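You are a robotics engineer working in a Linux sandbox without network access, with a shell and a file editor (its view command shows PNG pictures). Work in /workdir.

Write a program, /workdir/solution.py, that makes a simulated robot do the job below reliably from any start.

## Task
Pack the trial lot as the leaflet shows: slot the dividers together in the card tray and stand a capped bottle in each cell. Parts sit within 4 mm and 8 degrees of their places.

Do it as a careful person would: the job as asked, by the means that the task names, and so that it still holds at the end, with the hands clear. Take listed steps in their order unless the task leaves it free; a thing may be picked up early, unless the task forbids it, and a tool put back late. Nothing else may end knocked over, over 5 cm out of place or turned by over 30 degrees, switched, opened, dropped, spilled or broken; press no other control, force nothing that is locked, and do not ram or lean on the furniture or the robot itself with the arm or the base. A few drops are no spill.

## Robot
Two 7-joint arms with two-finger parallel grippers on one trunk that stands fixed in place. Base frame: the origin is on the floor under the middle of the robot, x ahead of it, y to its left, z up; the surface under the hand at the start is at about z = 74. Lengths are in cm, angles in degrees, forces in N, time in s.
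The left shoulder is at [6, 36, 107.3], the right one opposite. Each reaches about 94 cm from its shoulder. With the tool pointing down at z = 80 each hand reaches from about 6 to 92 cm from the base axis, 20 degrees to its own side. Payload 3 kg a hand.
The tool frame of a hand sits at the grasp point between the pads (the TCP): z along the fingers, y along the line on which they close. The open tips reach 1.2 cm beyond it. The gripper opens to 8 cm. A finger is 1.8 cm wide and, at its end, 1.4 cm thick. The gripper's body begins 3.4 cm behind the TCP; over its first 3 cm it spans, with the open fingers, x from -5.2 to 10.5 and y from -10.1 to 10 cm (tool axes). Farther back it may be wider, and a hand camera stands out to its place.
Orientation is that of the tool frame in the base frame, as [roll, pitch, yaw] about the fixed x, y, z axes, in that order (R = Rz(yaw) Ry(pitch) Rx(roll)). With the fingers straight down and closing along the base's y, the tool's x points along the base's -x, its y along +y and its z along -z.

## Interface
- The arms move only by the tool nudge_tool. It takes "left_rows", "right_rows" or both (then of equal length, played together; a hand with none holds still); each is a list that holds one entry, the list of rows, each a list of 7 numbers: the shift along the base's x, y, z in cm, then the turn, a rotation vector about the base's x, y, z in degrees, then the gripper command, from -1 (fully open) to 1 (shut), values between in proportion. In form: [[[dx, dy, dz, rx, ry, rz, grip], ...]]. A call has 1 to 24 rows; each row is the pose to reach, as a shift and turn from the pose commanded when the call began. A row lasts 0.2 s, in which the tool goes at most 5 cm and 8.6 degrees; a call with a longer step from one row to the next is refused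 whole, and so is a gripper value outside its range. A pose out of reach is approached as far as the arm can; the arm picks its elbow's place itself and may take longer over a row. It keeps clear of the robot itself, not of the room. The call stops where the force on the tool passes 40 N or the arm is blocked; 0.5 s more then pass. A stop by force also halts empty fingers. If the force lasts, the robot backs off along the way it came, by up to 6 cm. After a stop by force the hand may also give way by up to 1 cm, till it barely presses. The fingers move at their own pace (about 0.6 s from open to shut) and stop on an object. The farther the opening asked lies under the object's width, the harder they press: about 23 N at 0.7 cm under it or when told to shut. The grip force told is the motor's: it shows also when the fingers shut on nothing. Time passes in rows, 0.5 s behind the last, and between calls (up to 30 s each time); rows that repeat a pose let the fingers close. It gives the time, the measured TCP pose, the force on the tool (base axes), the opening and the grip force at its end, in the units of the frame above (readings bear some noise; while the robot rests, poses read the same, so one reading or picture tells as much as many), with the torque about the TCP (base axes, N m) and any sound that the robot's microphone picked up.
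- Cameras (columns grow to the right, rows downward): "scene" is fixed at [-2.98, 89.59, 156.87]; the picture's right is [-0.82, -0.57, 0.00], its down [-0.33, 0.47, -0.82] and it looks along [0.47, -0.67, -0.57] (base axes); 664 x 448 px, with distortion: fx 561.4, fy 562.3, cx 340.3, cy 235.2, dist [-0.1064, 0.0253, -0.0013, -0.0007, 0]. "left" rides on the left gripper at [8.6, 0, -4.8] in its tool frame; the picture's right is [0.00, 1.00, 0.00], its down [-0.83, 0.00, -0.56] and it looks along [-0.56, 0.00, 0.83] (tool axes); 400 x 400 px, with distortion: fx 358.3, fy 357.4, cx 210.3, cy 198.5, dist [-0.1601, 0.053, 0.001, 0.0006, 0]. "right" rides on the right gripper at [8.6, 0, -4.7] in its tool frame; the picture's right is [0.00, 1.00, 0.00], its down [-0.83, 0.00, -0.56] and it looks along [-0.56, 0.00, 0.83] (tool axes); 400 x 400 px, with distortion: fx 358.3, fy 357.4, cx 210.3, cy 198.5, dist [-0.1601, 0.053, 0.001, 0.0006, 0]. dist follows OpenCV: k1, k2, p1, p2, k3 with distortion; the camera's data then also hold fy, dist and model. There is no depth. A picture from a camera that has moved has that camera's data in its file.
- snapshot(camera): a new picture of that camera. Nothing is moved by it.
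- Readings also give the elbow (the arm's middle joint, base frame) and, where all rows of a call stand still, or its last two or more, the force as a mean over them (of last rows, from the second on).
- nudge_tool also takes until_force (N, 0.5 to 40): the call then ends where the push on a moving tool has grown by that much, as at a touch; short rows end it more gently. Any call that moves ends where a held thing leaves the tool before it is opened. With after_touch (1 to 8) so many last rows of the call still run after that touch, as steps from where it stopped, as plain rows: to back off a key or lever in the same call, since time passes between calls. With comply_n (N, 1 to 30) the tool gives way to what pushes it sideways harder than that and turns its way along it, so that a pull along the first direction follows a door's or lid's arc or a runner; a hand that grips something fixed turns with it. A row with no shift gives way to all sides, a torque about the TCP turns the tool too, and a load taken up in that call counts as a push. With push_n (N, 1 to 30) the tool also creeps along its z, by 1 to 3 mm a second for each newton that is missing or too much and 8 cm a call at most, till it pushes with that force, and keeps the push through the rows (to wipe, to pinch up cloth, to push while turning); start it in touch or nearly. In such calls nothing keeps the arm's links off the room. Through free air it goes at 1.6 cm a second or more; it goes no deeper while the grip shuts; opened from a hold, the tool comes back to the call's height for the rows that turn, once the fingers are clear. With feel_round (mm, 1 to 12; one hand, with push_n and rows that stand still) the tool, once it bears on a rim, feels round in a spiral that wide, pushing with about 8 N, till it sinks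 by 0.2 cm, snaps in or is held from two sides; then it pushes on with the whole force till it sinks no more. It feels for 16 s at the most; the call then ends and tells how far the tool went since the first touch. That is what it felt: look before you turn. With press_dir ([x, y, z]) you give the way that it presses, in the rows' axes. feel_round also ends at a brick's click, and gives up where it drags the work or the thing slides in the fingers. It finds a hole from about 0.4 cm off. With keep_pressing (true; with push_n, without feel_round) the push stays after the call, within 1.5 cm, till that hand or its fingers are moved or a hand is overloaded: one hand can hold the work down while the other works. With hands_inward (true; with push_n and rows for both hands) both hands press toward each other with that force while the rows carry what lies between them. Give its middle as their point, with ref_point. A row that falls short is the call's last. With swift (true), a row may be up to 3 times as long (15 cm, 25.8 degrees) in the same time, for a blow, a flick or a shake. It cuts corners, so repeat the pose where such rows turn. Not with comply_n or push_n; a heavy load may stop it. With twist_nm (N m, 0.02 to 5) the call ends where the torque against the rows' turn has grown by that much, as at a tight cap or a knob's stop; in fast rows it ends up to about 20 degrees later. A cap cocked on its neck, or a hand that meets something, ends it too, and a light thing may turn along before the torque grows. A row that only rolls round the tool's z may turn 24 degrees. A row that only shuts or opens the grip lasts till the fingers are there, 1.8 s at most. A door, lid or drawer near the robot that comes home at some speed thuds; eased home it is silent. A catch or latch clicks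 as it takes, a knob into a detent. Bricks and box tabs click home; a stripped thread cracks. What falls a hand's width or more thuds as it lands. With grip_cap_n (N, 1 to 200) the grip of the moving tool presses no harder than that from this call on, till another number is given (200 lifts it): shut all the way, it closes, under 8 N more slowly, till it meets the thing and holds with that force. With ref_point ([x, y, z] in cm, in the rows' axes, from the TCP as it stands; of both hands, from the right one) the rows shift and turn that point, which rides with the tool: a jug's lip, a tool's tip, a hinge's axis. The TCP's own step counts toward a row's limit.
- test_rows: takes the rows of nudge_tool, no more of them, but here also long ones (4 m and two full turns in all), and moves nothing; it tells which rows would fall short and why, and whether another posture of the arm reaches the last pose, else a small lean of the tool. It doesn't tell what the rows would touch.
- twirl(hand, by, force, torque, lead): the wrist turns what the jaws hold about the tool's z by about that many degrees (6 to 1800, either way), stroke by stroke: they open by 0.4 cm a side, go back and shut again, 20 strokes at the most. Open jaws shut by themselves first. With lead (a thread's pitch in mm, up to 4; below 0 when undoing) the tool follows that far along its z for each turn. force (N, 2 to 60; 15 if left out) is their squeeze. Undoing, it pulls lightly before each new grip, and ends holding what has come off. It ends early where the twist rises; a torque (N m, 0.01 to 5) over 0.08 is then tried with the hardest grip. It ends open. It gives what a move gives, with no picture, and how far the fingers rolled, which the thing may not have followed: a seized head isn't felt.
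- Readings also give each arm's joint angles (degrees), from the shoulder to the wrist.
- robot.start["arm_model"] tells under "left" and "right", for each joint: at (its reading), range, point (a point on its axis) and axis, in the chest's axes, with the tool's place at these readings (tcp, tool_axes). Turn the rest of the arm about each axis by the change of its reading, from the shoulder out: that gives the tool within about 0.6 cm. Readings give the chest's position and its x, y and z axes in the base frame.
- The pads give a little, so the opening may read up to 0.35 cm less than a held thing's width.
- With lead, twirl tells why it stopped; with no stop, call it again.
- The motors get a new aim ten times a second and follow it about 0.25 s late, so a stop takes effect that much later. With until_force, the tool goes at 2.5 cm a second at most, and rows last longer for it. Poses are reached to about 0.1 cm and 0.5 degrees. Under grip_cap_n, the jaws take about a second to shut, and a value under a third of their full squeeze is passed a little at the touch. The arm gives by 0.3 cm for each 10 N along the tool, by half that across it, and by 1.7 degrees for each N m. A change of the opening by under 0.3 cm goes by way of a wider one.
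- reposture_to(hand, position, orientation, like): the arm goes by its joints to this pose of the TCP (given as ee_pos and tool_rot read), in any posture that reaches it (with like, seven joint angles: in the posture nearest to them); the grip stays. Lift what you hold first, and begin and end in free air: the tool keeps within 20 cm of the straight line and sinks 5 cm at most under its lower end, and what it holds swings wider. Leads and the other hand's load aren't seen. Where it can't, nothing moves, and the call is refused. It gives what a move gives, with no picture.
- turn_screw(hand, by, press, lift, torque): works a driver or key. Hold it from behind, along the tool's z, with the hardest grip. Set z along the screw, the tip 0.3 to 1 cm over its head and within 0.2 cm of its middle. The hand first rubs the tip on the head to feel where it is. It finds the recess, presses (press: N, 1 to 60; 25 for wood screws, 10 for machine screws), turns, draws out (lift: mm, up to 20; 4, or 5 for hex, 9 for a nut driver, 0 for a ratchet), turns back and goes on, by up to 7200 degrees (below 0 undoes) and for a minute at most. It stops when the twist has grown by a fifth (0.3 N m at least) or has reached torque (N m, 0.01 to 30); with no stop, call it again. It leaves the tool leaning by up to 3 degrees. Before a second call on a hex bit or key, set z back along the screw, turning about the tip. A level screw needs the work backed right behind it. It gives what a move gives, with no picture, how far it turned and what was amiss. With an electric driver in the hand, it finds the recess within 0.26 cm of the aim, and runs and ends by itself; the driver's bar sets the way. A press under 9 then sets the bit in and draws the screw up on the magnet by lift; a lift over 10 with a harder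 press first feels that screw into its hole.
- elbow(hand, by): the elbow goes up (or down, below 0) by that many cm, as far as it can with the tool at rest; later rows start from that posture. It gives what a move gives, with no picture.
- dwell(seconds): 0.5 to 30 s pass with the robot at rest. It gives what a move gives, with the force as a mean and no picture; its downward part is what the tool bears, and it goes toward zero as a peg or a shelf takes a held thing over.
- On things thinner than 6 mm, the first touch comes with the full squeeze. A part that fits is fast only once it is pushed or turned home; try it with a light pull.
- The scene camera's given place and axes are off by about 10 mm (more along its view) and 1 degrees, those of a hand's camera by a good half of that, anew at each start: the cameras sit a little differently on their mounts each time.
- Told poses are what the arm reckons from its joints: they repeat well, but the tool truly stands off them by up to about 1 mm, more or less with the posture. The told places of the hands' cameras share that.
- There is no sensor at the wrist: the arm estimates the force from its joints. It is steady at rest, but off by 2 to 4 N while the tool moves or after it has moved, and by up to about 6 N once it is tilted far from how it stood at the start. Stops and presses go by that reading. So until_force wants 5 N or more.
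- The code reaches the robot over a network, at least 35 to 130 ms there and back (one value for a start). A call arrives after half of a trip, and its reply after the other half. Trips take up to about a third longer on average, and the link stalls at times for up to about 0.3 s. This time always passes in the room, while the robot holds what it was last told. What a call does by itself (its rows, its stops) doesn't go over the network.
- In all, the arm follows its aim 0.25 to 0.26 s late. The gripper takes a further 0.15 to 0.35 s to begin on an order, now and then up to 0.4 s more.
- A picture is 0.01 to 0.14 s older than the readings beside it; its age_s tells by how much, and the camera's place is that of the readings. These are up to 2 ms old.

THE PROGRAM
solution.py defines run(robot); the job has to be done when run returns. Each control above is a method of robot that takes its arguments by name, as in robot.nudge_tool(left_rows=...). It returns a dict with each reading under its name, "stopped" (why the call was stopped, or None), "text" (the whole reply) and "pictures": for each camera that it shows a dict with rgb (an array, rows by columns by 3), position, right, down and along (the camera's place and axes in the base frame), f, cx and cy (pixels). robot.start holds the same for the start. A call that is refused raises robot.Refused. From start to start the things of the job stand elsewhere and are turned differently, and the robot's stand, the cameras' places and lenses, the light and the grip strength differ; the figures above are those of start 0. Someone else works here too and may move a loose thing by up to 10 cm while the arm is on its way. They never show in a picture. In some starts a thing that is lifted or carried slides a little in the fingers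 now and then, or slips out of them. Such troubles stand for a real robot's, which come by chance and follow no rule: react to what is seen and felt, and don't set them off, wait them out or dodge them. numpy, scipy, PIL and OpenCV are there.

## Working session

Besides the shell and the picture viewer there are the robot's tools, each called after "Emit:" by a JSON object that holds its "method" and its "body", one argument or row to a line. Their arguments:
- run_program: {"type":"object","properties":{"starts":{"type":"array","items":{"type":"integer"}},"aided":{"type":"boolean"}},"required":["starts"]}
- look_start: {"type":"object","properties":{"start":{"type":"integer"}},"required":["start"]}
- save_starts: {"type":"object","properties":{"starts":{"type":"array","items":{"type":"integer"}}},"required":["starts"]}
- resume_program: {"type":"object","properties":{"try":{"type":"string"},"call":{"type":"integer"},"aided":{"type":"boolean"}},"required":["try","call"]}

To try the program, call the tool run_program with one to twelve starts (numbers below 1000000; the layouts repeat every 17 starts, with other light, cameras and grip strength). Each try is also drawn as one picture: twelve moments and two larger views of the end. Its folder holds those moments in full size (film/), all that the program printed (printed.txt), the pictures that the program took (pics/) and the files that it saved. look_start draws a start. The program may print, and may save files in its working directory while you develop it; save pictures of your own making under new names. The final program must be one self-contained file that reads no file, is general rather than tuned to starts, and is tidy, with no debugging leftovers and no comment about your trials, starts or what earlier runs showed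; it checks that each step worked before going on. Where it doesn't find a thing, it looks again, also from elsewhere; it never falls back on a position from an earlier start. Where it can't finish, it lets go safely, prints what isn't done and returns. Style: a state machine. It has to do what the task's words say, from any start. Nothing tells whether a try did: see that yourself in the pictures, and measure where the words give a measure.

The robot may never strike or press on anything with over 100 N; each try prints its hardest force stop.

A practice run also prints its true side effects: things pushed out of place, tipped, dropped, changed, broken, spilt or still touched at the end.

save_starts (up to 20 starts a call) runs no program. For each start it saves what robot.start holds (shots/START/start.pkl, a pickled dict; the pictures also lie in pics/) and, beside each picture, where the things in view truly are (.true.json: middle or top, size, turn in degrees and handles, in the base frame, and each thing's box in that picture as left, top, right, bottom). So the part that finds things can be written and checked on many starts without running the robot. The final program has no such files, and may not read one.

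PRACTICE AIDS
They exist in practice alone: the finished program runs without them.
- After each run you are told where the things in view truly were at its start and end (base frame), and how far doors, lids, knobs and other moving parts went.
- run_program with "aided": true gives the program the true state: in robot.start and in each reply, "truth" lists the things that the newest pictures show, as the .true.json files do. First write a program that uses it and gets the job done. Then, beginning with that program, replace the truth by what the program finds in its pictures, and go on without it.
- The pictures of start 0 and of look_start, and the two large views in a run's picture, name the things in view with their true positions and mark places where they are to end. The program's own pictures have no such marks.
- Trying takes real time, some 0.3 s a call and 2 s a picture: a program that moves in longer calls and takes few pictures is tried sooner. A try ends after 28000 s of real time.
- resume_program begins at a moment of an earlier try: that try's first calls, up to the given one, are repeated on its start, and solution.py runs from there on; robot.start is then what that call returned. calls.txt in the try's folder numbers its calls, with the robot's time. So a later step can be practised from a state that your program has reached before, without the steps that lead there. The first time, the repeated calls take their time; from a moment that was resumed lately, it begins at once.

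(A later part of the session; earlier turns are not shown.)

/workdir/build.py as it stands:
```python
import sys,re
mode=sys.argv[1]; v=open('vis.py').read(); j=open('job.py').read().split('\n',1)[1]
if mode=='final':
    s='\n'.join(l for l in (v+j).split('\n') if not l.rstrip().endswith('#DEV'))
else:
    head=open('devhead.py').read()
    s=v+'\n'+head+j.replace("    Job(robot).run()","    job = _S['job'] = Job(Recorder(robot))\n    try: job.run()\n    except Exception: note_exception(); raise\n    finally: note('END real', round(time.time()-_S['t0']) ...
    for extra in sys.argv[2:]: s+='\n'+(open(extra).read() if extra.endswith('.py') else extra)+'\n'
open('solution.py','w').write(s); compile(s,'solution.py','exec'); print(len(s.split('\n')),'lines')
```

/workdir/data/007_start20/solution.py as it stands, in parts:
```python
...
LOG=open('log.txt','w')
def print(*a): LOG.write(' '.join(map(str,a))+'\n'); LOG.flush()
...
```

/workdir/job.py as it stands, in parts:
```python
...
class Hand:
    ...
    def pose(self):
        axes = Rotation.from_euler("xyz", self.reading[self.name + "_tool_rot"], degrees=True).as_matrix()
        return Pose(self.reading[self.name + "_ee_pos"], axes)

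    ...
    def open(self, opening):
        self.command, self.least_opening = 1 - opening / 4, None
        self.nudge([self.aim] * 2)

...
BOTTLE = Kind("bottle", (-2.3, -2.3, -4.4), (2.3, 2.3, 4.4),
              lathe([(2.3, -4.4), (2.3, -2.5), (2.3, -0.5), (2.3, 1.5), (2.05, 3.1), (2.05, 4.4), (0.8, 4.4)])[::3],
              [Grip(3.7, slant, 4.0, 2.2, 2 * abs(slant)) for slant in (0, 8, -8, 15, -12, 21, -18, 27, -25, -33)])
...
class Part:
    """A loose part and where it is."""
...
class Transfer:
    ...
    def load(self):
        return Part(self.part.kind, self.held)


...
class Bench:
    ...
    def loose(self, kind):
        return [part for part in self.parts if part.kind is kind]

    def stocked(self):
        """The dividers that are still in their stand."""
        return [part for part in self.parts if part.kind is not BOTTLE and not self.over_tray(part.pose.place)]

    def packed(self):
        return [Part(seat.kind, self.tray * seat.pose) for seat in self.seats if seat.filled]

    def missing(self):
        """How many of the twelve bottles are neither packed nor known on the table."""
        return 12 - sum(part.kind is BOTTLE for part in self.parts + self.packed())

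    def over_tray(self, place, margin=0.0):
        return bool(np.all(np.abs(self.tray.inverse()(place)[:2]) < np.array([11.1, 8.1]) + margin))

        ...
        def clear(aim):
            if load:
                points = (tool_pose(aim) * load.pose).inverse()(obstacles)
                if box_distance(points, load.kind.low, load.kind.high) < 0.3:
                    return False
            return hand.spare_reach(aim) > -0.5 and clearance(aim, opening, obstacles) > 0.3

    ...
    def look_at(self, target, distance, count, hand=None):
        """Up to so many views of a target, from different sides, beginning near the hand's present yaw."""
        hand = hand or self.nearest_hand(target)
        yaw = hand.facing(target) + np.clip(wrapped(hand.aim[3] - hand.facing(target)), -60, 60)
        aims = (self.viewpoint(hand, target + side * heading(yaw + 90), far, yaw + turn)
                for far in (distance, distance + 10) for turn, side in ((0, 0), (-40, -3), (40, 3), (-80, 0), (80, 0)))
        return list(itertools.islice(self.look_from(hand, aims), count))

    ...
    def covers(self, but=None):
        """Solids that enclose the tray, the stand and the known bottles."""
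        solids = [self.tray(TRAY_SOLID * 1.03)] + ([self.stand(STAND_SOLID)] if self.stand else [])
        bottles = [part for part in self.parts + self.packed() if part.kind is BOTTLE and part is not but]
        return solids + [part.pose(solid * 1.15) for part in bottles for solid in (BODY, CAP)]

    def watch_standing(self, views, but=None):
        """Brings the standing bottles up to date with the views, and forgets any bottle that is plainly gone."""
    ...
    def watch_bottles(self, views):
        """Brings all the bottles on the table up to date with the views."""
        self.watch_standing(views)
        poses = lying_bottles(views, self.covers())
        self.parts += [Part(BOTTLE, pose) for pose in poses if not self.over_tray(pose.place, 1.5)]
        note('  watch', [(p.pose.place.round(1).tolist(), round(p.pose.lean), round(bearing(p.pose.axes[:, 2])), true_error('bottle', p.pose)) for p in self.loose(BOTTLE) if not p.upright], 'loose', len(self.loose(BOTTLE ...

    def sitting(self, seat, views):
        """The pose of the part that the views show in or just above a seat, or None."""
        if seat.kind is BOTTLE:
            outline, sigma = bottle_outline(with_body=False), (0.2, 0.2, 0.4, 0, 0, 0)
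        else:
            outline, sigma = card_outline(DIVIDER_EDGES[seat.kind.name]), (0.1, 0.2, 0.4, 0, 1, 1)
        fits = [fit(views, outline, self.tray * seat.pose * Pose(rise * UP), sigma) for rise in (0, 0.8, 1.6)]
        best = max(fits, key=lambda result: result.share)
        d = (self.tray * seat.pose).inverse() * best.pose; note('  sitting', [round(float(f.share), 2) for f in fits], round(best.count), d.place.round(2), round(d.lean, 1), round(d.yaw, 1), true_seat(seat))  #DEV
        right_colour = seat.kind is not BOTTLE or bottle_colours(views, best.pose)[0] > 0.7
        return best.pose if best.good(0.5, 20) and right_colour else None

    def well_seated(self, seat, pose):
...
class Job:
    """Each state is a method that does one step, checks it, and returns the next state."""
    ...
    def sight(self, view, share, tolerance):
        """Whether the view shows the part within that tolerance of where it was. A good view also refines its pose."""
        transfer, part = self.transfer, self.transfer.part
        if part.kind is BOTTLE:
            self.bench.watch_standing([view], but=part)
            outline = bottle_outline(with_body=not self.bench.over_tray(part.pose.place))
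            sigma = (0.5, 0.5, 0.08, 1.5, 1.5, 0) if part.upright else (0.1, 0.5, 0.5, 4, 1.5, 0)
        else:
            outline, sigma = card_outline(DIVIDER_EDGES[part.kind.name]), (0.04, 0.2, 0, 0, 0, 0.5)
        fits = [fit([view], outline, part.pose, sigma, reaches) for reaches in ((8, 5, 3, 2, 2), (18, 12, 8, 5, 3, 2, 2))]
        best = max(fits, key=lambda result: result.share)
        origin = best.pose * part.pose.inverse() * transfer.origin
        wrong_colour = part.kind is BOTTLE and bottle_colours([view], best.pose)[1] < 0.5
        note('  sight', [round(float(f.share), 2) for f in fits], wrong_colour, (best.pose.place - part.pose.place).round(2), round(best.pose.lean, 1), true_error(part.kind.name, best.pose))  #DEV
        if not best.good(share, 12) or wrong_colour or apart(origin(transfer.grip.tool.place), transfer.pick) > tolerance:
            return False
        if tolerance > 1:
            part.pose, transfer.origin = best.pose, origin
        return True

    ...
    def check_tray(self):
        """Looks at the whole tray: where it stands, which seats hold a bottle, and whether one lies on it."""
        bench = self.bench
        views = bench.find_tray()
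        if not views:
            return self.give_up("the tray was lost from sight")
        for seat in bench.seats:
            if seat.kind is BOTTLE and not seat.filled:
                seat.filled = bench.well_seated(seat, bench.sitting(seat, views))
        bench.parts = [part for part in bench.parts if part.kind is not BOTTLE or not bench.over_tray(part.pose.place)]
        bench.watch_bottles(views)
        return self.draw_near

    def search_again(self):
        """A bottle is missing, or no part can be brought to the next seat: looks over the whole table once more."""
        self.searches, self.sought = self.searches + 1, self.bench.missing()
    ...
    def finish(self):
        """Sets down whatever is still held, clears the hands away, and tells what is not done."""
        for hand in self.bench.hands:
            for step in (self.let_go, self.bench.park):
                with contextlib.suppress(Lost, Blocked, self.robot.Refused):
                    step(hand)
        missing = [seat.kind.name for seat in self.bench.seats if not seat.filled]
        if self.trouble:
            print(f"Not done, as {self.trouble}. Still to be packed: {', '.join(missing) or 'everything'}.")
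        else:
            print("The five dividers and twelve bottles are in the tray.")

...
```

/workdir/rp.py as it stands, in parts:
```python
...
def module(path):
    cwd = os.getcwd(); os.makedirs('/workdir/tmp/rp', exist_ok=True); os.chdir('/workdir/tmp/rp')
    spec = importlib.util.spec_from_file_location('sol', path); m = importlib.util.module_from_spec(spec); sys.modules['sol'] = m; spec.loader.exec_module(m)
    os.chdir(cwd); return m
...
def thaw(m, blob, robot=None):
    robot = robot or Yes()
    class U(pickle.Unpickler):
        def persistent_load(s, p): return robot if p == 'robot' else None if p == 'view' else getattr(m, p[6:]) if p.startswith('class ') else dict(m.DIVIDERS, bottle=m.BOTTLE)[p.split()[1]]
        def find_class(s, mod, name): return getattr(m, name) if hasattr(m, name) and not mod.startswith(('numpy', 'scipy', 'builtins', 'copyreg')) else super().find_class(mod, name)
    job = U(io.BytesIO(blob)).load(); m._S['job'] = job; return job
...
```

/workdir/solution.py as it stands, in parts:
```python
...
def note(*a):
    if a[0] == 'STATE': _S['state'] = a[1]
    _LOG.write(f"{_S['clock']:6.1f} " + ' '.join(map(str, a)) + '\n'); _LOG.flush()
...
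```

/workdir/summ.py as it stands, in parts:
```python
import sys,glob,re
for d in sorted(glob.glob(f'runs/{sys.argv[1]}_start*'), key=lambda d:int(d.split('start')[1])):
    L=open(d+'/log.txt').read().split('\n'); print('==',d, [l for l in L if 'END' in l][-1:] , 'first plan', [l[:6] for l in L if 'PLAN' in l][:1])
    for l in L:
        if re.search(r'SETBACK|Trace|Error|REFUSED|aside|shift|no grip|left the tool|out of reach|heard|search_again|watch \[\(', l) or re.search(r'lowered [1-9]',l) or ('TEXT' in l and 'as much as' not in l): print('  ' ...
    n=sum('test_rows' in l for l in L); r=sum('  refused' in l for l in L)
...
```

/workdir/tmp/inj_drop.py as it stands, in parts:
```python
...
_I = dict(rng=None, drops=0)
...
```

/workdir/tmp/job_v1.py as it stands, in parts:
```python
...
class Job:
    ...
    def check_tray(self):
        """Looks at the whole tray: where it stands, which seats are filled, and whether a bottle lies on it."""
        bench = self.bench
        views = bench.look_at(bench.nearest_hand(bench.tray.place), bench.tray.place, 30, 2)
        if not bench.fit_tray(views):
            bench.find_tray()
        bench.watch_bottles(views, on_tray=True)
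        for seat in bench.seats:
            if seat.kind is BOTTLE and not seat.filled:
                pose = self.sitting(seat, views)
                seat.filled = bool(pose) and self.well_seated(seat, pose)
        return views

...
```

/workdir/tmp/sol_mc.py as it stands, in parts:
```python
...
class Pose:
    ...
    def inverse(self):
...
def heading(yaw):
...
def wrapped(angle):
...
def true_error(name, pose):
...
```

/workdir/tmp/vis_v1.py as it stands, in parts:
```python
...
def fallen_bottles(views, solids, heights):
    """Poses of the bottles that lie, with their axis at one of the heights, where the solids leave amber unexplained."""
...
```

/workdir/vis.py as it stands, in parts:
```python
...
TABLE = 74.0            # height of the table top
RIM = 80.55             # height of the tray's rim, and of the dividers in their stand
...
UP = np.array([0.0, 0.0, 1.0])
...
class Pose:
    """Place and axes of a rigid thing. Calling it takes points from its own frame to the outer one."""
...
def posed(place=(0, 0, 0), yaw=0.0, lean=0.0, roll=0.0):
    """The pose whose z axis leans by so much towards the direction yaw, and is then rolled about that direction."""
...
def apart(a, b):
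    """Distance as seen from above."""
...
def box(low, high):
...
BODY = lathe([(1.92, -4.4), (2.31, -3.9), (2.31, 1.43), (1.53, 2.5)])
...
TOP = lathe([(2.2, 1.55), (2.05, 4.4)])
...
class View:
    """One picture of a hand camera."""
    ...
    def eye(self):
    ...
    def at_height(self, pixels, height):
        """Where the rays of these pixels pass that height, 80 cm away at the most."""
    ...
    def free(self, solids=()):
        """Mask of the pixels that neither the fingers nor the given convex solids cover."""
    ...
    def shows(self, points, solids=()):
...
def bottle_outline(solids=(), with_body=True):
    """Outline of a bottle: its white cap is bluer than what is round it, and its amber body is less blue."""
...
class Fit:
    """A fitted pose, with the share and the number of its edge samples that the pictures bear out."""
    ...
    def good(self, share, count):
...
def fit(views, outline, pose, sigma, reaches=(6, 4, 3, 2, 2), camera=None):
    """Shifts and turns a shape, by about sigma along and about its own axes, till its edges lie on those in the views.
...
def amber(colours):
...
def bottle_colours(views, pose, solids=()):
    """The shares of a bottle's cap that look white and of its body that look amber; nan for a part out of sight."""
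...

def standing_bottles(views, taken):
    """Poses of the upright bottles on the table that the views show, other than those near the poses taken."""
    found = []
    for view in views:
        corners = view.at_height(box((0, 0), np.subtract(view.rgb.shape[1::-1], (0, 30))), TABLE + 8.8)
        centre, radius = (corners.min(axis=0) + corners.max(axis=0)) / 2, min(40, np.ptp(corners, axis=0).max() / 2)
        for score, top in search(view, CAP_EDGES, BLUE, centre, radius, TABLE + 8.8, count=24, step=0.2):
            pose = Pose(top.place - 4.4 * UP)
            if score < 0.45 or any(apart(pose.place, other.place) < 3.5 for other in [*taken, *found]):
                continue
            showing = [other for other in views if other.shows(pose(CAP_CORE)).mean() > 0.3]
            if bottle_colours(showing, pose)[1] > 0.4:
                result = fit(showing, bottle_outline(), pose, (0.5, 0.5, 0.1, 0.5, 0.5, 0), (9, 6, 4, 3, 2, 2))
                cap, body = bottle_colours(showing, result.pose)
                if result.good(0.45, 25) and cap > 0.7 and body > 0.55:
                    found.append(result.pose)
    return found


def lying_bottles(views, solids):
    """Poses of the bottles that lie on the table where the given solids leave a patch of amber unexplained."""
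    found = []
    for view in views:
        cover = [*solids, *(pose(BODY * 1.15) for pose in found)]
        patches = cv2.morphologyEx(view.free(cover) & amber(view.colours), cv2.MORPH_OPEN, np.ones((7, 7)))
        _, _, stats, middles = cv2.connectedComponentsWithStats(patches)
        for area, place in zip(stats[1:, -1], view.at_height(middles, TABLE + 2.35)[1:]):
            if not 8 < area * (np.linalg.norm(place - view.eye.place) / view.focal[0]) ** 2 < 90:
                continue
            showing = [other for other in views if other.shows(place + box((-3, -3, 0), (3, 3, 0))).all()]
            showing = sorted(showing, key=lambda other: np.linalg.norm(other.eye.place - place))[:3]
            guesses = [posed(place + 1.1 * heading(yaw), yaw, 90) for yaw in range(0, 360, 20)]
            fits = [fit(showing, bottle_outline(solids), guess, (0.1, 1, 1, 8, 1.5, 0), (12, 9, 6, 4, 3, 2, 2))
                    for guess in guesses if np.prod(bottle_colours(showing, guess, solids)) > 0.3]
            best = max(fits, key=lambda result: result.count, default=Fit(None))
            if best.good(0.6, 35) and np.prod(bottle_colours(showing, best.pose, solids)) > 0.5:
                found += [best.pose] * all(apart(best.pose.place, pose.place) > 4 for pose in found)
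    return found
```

```bash
cd /workdir && python3 - <<'EOF'
s=open('vis.py').read()
i=s.index('def lying_bottles(views, solids):')
s=s[:i]+'''def fallen_bottles(views, solids, rests, sigma):
    """Poses of the bottles where the solids leave a patch of amber unexplained.

    The rests are the ways in which a bottle may have come to rest there, as (height of its amber part, lean)."""
    found = []
    for view in views:
        cover = [*solids, *(pose(BODY * 1.15) for pose in found)]
        patches = cv2.morphologyEx(view.free(cover) & amber(view.colours), cv2.MORPH_OPEN, np.ones((7, 7)))
        _, _, stats, middles = cv2.connectedComponentsWithStats(patches)
        for area, middle in zip(stats[1:, -1], middles[1:]):
            place = view.at_height(middle, rests[0][0])[0]
            if not 6 < area * (np.linalg.norm(place - view.eye.place) / view.focal[0]) ** 2 < 90:
                continue
            showing = [other for other in views if other.shows(place + box((-3, -3, 0), (3, 3, 0))).all()]
            showing = sorted(showing, key=lambda other: np.linalg.norm(other.eye.place - place))[:3]
            guesses = [posed(view.at_height(middle, height)[0], yaw, lean) * Pose(1.1 * UP)
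                       for height, lean in rests for yaw in range(0, 360, 20 if lean else 360)]
            likely = np.nan_to_num([np.prod(bottle_colours(showing, guess, solids)) for guess in guesses])
            fits = [fit(showing, bottle_outline(solids), guesses[k], sigma, (12, 9, 6, 4, 3, 2, 2))
                    for k in np.argsort(-likely)[:12] if likely[k] > 0.3]
            best = max(fits, key=lambda result: result.count, default=Fit(None))
            if best.pose: note('  fallen', best.pose.place.round(1), round(best.pose.lean), round(float(best.share), 2), round(best.count), np.round(bottle_colours(showing, best.pose, solids), 2))  #DEV
            if best.good(0.6, 35) and np.prod(bottle_colours(showing, best.pose, solids)) > 0.5:
                found += [best.pose] * all(np.linalg.norm(best.pose.place - pose.place) > 4 for pose in found)
    return found


def bottles_lying(views, solids):
    return fallen_bottles(views, solids, [(TABLE + 2.35, 90)], (0.1, 1, 1, 8, 1.5, 0))


def bottles_on_tray(views, solids):
    rests = [(RIM + rise, lean) for rise, lean in ((2.1, 93), (1.6, 72), (1.6, 52), (1.9, 32), (3.2, 0), (6.1, 0))]
    return fallen_bottles(views, solids, rests, (1, 1, 1, 8, 8, 0))
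'''
open('vis.py','w').write(s)
s=open('job.py').read()
s=s.replace("lying_bottles(views, self.covers())","bottles_lying(views, self.covers())")
open('job.py','w').write(s)
EOF
python3 build.py dev
cat > tmp/perch_eval.py <<'EOF'
import sys,time; sys.path.insert(0,'/workdir')
import rp, dv, pickle, numpy as np
m=rp.module('/workdir/solution.py'); LOG=[]; m.note=lambda *a: LOG.append(' '.join(map(str,a)))
D=pickle.load(open('/workdir/tmp/perch.pkl','rb')); sel=eval(sys.argv[1]); tot=hit=fp=0; errs=[]
for k,(run,clock,blob,pics,truth) in enumerate(D):
    job=rp.thaw(m,blob); b=job.bench; H={h.name:h for h in b.hands}
    views=[m.View(p,H[n].camera,m.Pose(pl,ax),op) for n,p,pl,ax,op in pics][sel]
    solids=[p.pose(m.TOP*(1.1,1.1,1)) for p in b.packed() if p.kind is m.BOTTLE]+[p.pose(s*1.15) for p in b.loose(m.BOTTLE) for s in (m.BODY,m.CAP)]
    LOG.clear(); t0=time.time(); F=[p for p in m.bottles_on_tray(views,solids) if b.over_tray(p.place,2) and p.place[2]>m.RIM+0.5]
    T=[q for q in truth if q['centre'][2]>81]; res=[]
    for q in T:
        d=[np.linalg.norm(p.place-q['centre']) for p in F]; tot+=1
        if d and min(d)<1.2: p=F.pop(int(np.argmin(d))); hit+=1; errs.append((min(d),p.lean-q['tilt']))
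        else: res.append(('MISS',q['centre'],q['tilt']))
    for p in F: fp+=1; res.append(('FP',p.place.round(1).tolist(),round(p.lean)))
    if res: print(k,run,clock,len(T),f'{time.time()-t0:.1f}s',res); [print('       ',l) for l in LOG[:6]]
e=np.array(errs); print(hit,tot,fp,np.percentile(e[:,0],[50,90,100]),np.percentile(abs(e[:,1]),[50,90,100]))
EOF
python3 tmp/perch_eval.py 'slice(0,5)' | cut -c1-200
```

```text
1695 lines
3 014_start4 540.4 4 19.4s [('MISS', [46.9, 1.3, 82.4], 96)]
          fallen [28.2 -2.6 85.8] 88 0.3 32 [1.   0.69]
          fallen [42.9 -3.9 84.9] 27 0.88 262 [1.   0.95]
          fallen [46.8  2.3 80.6] 71 0.46 159 [0.96 0.92]
          fallen [52.8 -7.5 82.4] 57 0.84 270 [1.   0.92]
          fallen [52.8 -7.5 82.4] 57 0.83 269 [1.   0.93]
          fallen [54.6  8.3 82.4] 101 0.59 187 [1.   0.97]
4 014_start5 545.4 1 0.6s [('MISS', [54.5, 6.0, 84.8], 0)]
5 014_start5 598.9 1 11.8s [('MISS', [54.5, 6.0, 84.8], 0)]
          fallen [51.6 -1.2 82.2] 35 0.24 73 [0.87 0.44]
          fallen [54.   4.3 85.4] 29 0.61 186 [1.   0.47]
          fallen [54.8  4.7 85.3] 23 0.6 181 [1.   0.34]
          fallen [54.5 13.6 80.5] 63 0.35 119 [0.44 0.29]
          fallen [54.2 11.4 82.5] 58 0.34 72 [0.86 0.41]
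          fallen [51.7 -1.1 82.3] 38 0.23 71 [0.93 0.4 ]
8 014_start6 452.4 1 3.7s [('MISS', [46.9, 23.7, 87.8], 0)]
9 014_start6 506.6 1 0.1s [('MISS', [46.9, 23.7, 87.8], 0)]
10 014_start6 559.9 2 3.2s [('MISS', [46.9, 23.7, 87.8], 0), ('MISS', [48.5, 14.7, 84.8], 0)]
          fallen [38.4 14.1 82.6] 33 0.35 98 [0.93 0.31]
11 014_start6 614.0 3 4.8s [('MISS', [46.9, 23.7, 87.8], 0), ('MISS', [44.6, 16.1, 84.8], 0)]
          fallen [52.4 16.3 81.8] 68 0.43 155 [0.98 0.68]
          fallen [52.1 17.2 83. ] 71 0.71 250 [1.   0.82]
          fallen [44.7 14.5 85. ] 24 0.7 205 [1.   0.47]
          fallen [30.6 12.1 84.8] 7 0.22 21 [1.   0.38]
          fallen [39.6 23.8 82.5] 37 0.34 107 [1.   0.32]
35 014_start12 490.8 2 15.0s [('MISS', [61.3, 8.3, 83.3], 57)]
          fallen [62.5  7.  82.6] 32 0.42 115 [1.   0.85]
          fallen [66.9  7.1 83.1] 39 0.83 212 [1.   0.91]
          fallen [62.7  6.7 82.2] 29 0.45 126 [1.   0.84]
          fallen [68.3  2.  80.8] 82 0.32 105 [1.   0.34]
          fallen [62.6  6.6 82.5] 31 0.42 120 [1.   0.86]
          fallen [50.5 11.3 82.3] 36 0.41 35 [0.78 0.38]
36 014_start12 543.6 3 5.2s [('MISS', [66.9, 7.2, 83.2], 39), ('MISS', [61.3, 8.3, 83.3], 58), ('FP', [63.4, 6.3, 82.7], 20)]
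          fallen [52.1  5.8 82.5] 93 0.64 211 [0.83 0.92]
          fallen [63.4  6.3 82.7] 20 0.71 219 [1. 1.]
          fallen [62.8  8.1 83.1] 31 0.59 166 [1.   0.87]
37 014_start12 596.6 3 3.8s [('MISS', [66.9, 7.2, 83.2], 39), ('MISS', [61.3, 8.3, 83.3], 57), ('FP', [63.5, 6.4, 82.8], 20)]
          fallen [51.8  6.  82.3] 90 0.61 202 [0.89 0.92]
          fallen [63.5  6.4 82.8] 20 0.71 218 [1.   0.97]
43 014_start15 374.3 1 10.9s [('FP', [57.5, -10.5, 82.7], 83)]
          fallen [ 57.5 -10.5  82.7] 83 0.72 251 [0.96 0.91]
          fallen [68.1 -7.6 82.4] 70 0.89 290 [1. 1.]
          fallen [63.9 -1.  83.1] 27 0.26 81 [0.91 0.38]
          fallen [69.2 -0.2 81.5] 79 0.28 91 [1.   0.34]
          fallen [60.2 -8.1 83.3] 94 0.31 108 [0.94 0.55]
          fallen [57.4 -3.  84.9] 90 0.18 60 [0.49 0.22]
44 014_start15 414.3 2 33.6s [('FP', [57.1, -10.3, 82.1], 78)]
          fallen [ 57.1 -10.3  82.1] 78 0.65 233 [1.   0.82]
          fallen [ 70.8 -16.   82.6] 82 0.73 264 [1.   0.96]
          fallen [59.1 -0.5 81.1] 76 0.33 104 [1.   0.35]
          fallen [68.1 -7.6 82.3] 69 0.89 292 [1. 1.]
          fallen [64.2 -3.  81.8] 77 0.47 152 [0.89 0.39]
          fallen [69.1 -1.  82. ] 77 0.31 92 [1.   0.31]
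45 014_start15 458.8 2 25.1s [('FP', [57.2, -10.3, 82.1], 78)]
          fallen [ 57.2 -10.3  82.1] 78 0.61 214 [0.94 0.84]
          fallen [ 70.8 -16.   82.7] 82 0.74 267 [1.   0.98]
          fallen [59.1 -0.6 81.8] 78 0.3 96 [1.   0.34]
          fallen [68.1 -7.6 82.4] 66 0.85 278 [1.   0.99]
          fallen [64.2 -0.3 81.5] 83 0.36 116 [1.   0.26]
          fallen [57.8 -3.5 84.6] 33 0.21 61 [0.83 0.49]
48 014_start16 503.8 2 7.1s [('MISS', [65.7, 8.8, 83.0], 26)]
          fallen [60.3  7.  82.6] 58 0.8 268 [1.   0.98]
57 72 5 [0.15447452 0.3686096  0.93599994] [ 0.87078028  4.57367844 13.41934834]
```

```bash
cd /workdir && python3 - <<'EOF'
s=open('vis.py').read()
old=s[s.index('def standing_bottles(views, taken):'):s.index('def fallen_bottles')]
new=old.replace('def standing_bottles(views, taken):','def standing_bottles(views, taken, floor=TABLE):').replace('upright bottles on the table that','upright bottles on that floor that').replace('TABLE + 8.8','floor + 8.8')
s=s.replace(old,new)
i=s.index('def bottles_lying')
s=s[:i].rstrip()+'\n'
s=s.replace('''def fallen_bottles(views, solids, rests, sigma):
    """Poses of the bottles where the solids leave a patch of amber unexplained.

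    The rests are the ways in which a bottle may have come to rest there, as (height of its amber part, lean)."""
    found = []
''','''def fallen_bottles(views, solids, tray=None):
    """Poses of the bottles that lie on the table, or on the tray, where the solids leave a patch of amber unexplained."""
    rests, sigma, found = [(TABLE + 2.35, 90)], (0.1, 1, 1, 8, 1.5, 0), []      # height of the amber part, and lean
    if tray:
        rests, sigma = [(RIM + 2.1, 93), (RIM + 1.6, 72), (RIM + 1.6, 52), (RIM + 1.9, 32)], (1, 1, 1, 8, 8, 0)
''')
s=s.replace('''            if not 6 < area * (np.linalg.norm(place - view.eye.place) / view.focal[0]) ** 2 < 90:
                continue
''','''            size = area * (np.linalg.norm(place - view.eye.place) / view.focal[0]) ** 2
            if not 8 < size < 90 or tray and apart(place, tray.place) > 14:
                continue
''')
s=s.replace("for height, lean in rests for yaw in range(0, 360, 20 if lean else 360)]","for height, lean in rests for yaw in range(0, 360, 20)]")
s=s.replace("all(np.linalg.norm(best.pose.place - pose.place) > 4 for pose in found)","all(apart(best.pose.place, pose.place) > 4 for pose in found)")
open('vis.py','w').write(s)
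s=open('job.py').read()
s=s.replace("bottles_lying(views, self.covers())","fallen_bottles(views, self.covers())")
s=s.replace('''    def sitting(self, seat, views):''','''    def watch_tray_top(self, views):
        """Looks for dropped bottles that stand, lean or lie on the dividers or on the packed bottles."""
        poses = [pose for floor in (RIM, RIM + 2.85) for pose in standing_bottles(views, [], floor)]
        solids = [part.pose(TOP * (1.1, 1.1, 1.0)) for part in self.parts + self.packed() if part.kind is BOTTLE]
        poses += fallen_bottles(views, solids + [pose(BODY * 1.15) for pose in poses], self.tray)
        self.parts += [Part(BOTTLE, pose) for pose in poses if self.over_tray(pose.place, 1.0) and pose.place[2] > RIM + 1]
        note('  tray top', [(p.place.round(1).tolist(), round(p.lean), true_error('bottle', p)) for p in poses])  #DEV

    def sitting(self, seat, views):''')
s=s.replace('''        bench.watch_bottles(views)
        return self.draw_near
''','''        bench.watch_bottles(views)
        if bench.missing() > 0:
            bench.watch_tray_top(views + bench.look_at(bench.tray.place, 42, 3))
        return self.draw_near
''')
s=s.replace('''        if self.trouble:
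            print(''','''        if missing or self.trouble:
            print(''')
open('job.py','w').write(s)
s=open('tmp/perch_eval.py').read()
i=s.index("    solids=["); j=s.index("    T=[q")
s=s[:i]+"    LOG.clear(); t0=time.time(); n=len(b.parts); b.watch_tray_top(views); F=[p.pose for p in b.parts[n:]]\n"+s[j:]
open('tmp/perch_eval.py','w').write(s)
EOF
python3 build.py dev; time python3 tmp/perch_eval.py 'slice(0,5)' | grep -v '^   ' | cut -c1-200
```

```text
1697 lines
3 014_start4 540.4 4 13.0s [('MISS', [46.9, 1.3, 82.4], 96)]
35 014_start12 490.8 2 11.0s [('MISS', [61.3, 8.3, 83.3], 57)]
36 014_start12 543.6 3 4.6s [('MISS', [66.9, 7.2, 83.2], 39), ('MISS', [61.3, 8.3, 83.3], 58), ('FP', [63.4, 6.3, 82.7], 20)]
37 014_start12 596.6 3 4.6s [('MISS', [66.9, 7.2, 83.2], 39), ('MISS', [61.3, 8.3, 83.3], 57), ('FP', [63.5, 6.4, 82.8], 20)]
43 014_start15 374.3 1 7.7s [('FP', [57.5, -10.5, 82.7], 83)]
44 014_start15 414.3 2 13.9s [('FP', [57.1, -10.3, 82.1], 78)]
45 014_start15 458.8 2 10.5s [('FP', [57.2, -10.3, 82.1], 78)]
48 014_start16 503.8 2 3.3s [('MISS', [65.7, 8.8, 83.0], 26)]
65 72 5 [0.14740107 0.36588694 0.93599994] [ 0.80485286  3.71984985 13.41934834]
real	4m59.065s
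user	4m50.529s
sys	0m2.407s
```

```bash
cd /workdir && python3 - <<'EOF'
s=open('job.py').read()
old='''        transfer, part = self.transfer, self.transfer.part
        if part.kind is BOTTLE:
            self.bench.watch_standing([view], but=part)
            outline = bottle_outline(with_body=not self.bench.over_tray(part.pose.place))
'''
new='''        transfer, part = self.transfer, self.transfer.part
        in_cell = self.bench.over_tray(part.pose.place) and part.pose.place[2] < RIM + 1
        if part.kind is BOTTLE:
            self.bench.watch_standing([view], but=part)
            outline = bottle_outline(with_body=not in_cell)
'''
assert old in s; s=s.replace(old,new)
old="wrong_colour = part.kind is BOTTLE and bottle_colours"
assert old in s; s=s.replace(old,"wrong_colour = part.kind is BOTTLE and not in_cell and bottle_colours")
old='''        for seat in bench.seats:
            if seat.kind is BOTTLE and not seat.filled:
                seat.filled = bench.well_seated(seat, bench.sitting(seat, views))
        bench.parts = [part for part in bench.parts if part.kind is not BOTTLE or not bench.over_tray(part.pose.place)]
'''
new='''        for seat in bench.seats:
            seat.filled = seat.filled or bench.well_seated(seat, bench.sitting(seat, views))
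        bench.parts = [part for part in bench.parts if part.kind is not BOTTLE or not bench.over_tray(part.pose.place)]
'''
assert old in s; s=s.replace(old,new)
s=s.replace('"""Looks at the whole tray: where it stands, which seats hold a bottle, and whether one lies on it."""','"""Looks at the whole tray: where it stands, which seats are filled, and whether a bottle lies on it."""')
open('job.py','w').write(s)
EOF
cat > tmp/inj_mix.py <<'EOF'
_I['plan'] = lambda r: sorted(int(k) for k in r.integers(0, 12, 2))
_lower, _choose = Job.lower, Job.choose
def _rng(self):
    if 'r2' not in _I:
        r = _I['r2'] = np.random.default_rng(int(np.asarray(self.robot.start['pictures']['left']['rgb'], int).sum()) % 100000)
        _I['miss'], _I['stand'], _I['tray'] = r.integers(0, 5), r.integers(0, 8), r.integers(0, 22)
    return _I['r2']
def lower(self):
    t, r = self.transfer, _rng(self)
    if t.seat and self.bench.seats.index(t.seat) == _I['miss']:
        _I['miss'] = -1; off = [(0.8, 0, 0), (-0.8, 0, 0), (0, 0.7, 0), (0, -0.7, 0)][r.integers(4)]
        t.goal = t.goal * Pose(off); note('INJECT offset', off)
    return _lower(self)
def choose(self):
    r, b = _rng(self), self.bench; n = sum(s.filled for s in b.seats)
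    if n == _I['stand'] and n < 5:
        _I['stand'] = -1; new = Pose(r.uniform(3, 9) * heading(r.uniform(90, 270))) * b.stand * posed(yaw=r.uniform(-20, 20)); change = new * b.stand.inverse()
        note('INJECT stand', (new.place - b.stand.place).round(1), round(wrapped(new.yaw - b.stand.yaw)))
        for p in b.stocked(): p.pose = change * p.pose
        b.stand = new
    if n == _I['tray']:
        _I['tray'] = -1; new = Pose(r.uniform(3, 9) * heading(r.uniform(90, 270))) * b.tray * posed(yaw=r.uniform(-15, 15))
        note('INJECT tray', (new.place - b.tray.place).round(1), round(wrapped(new.yaw - b.tray.yaw))); b.tray = new
    return _choose(self)
Job.lower, Job.choose = lower, choose
EOF
python3 build.py dev tmp/inj_drop.py tmp/inj_mix.py; sed -i "s/SETBACK|Trace/INJECT|tray top|SETBACK|Trace/" summ.py
```

```text
1754 lines
```

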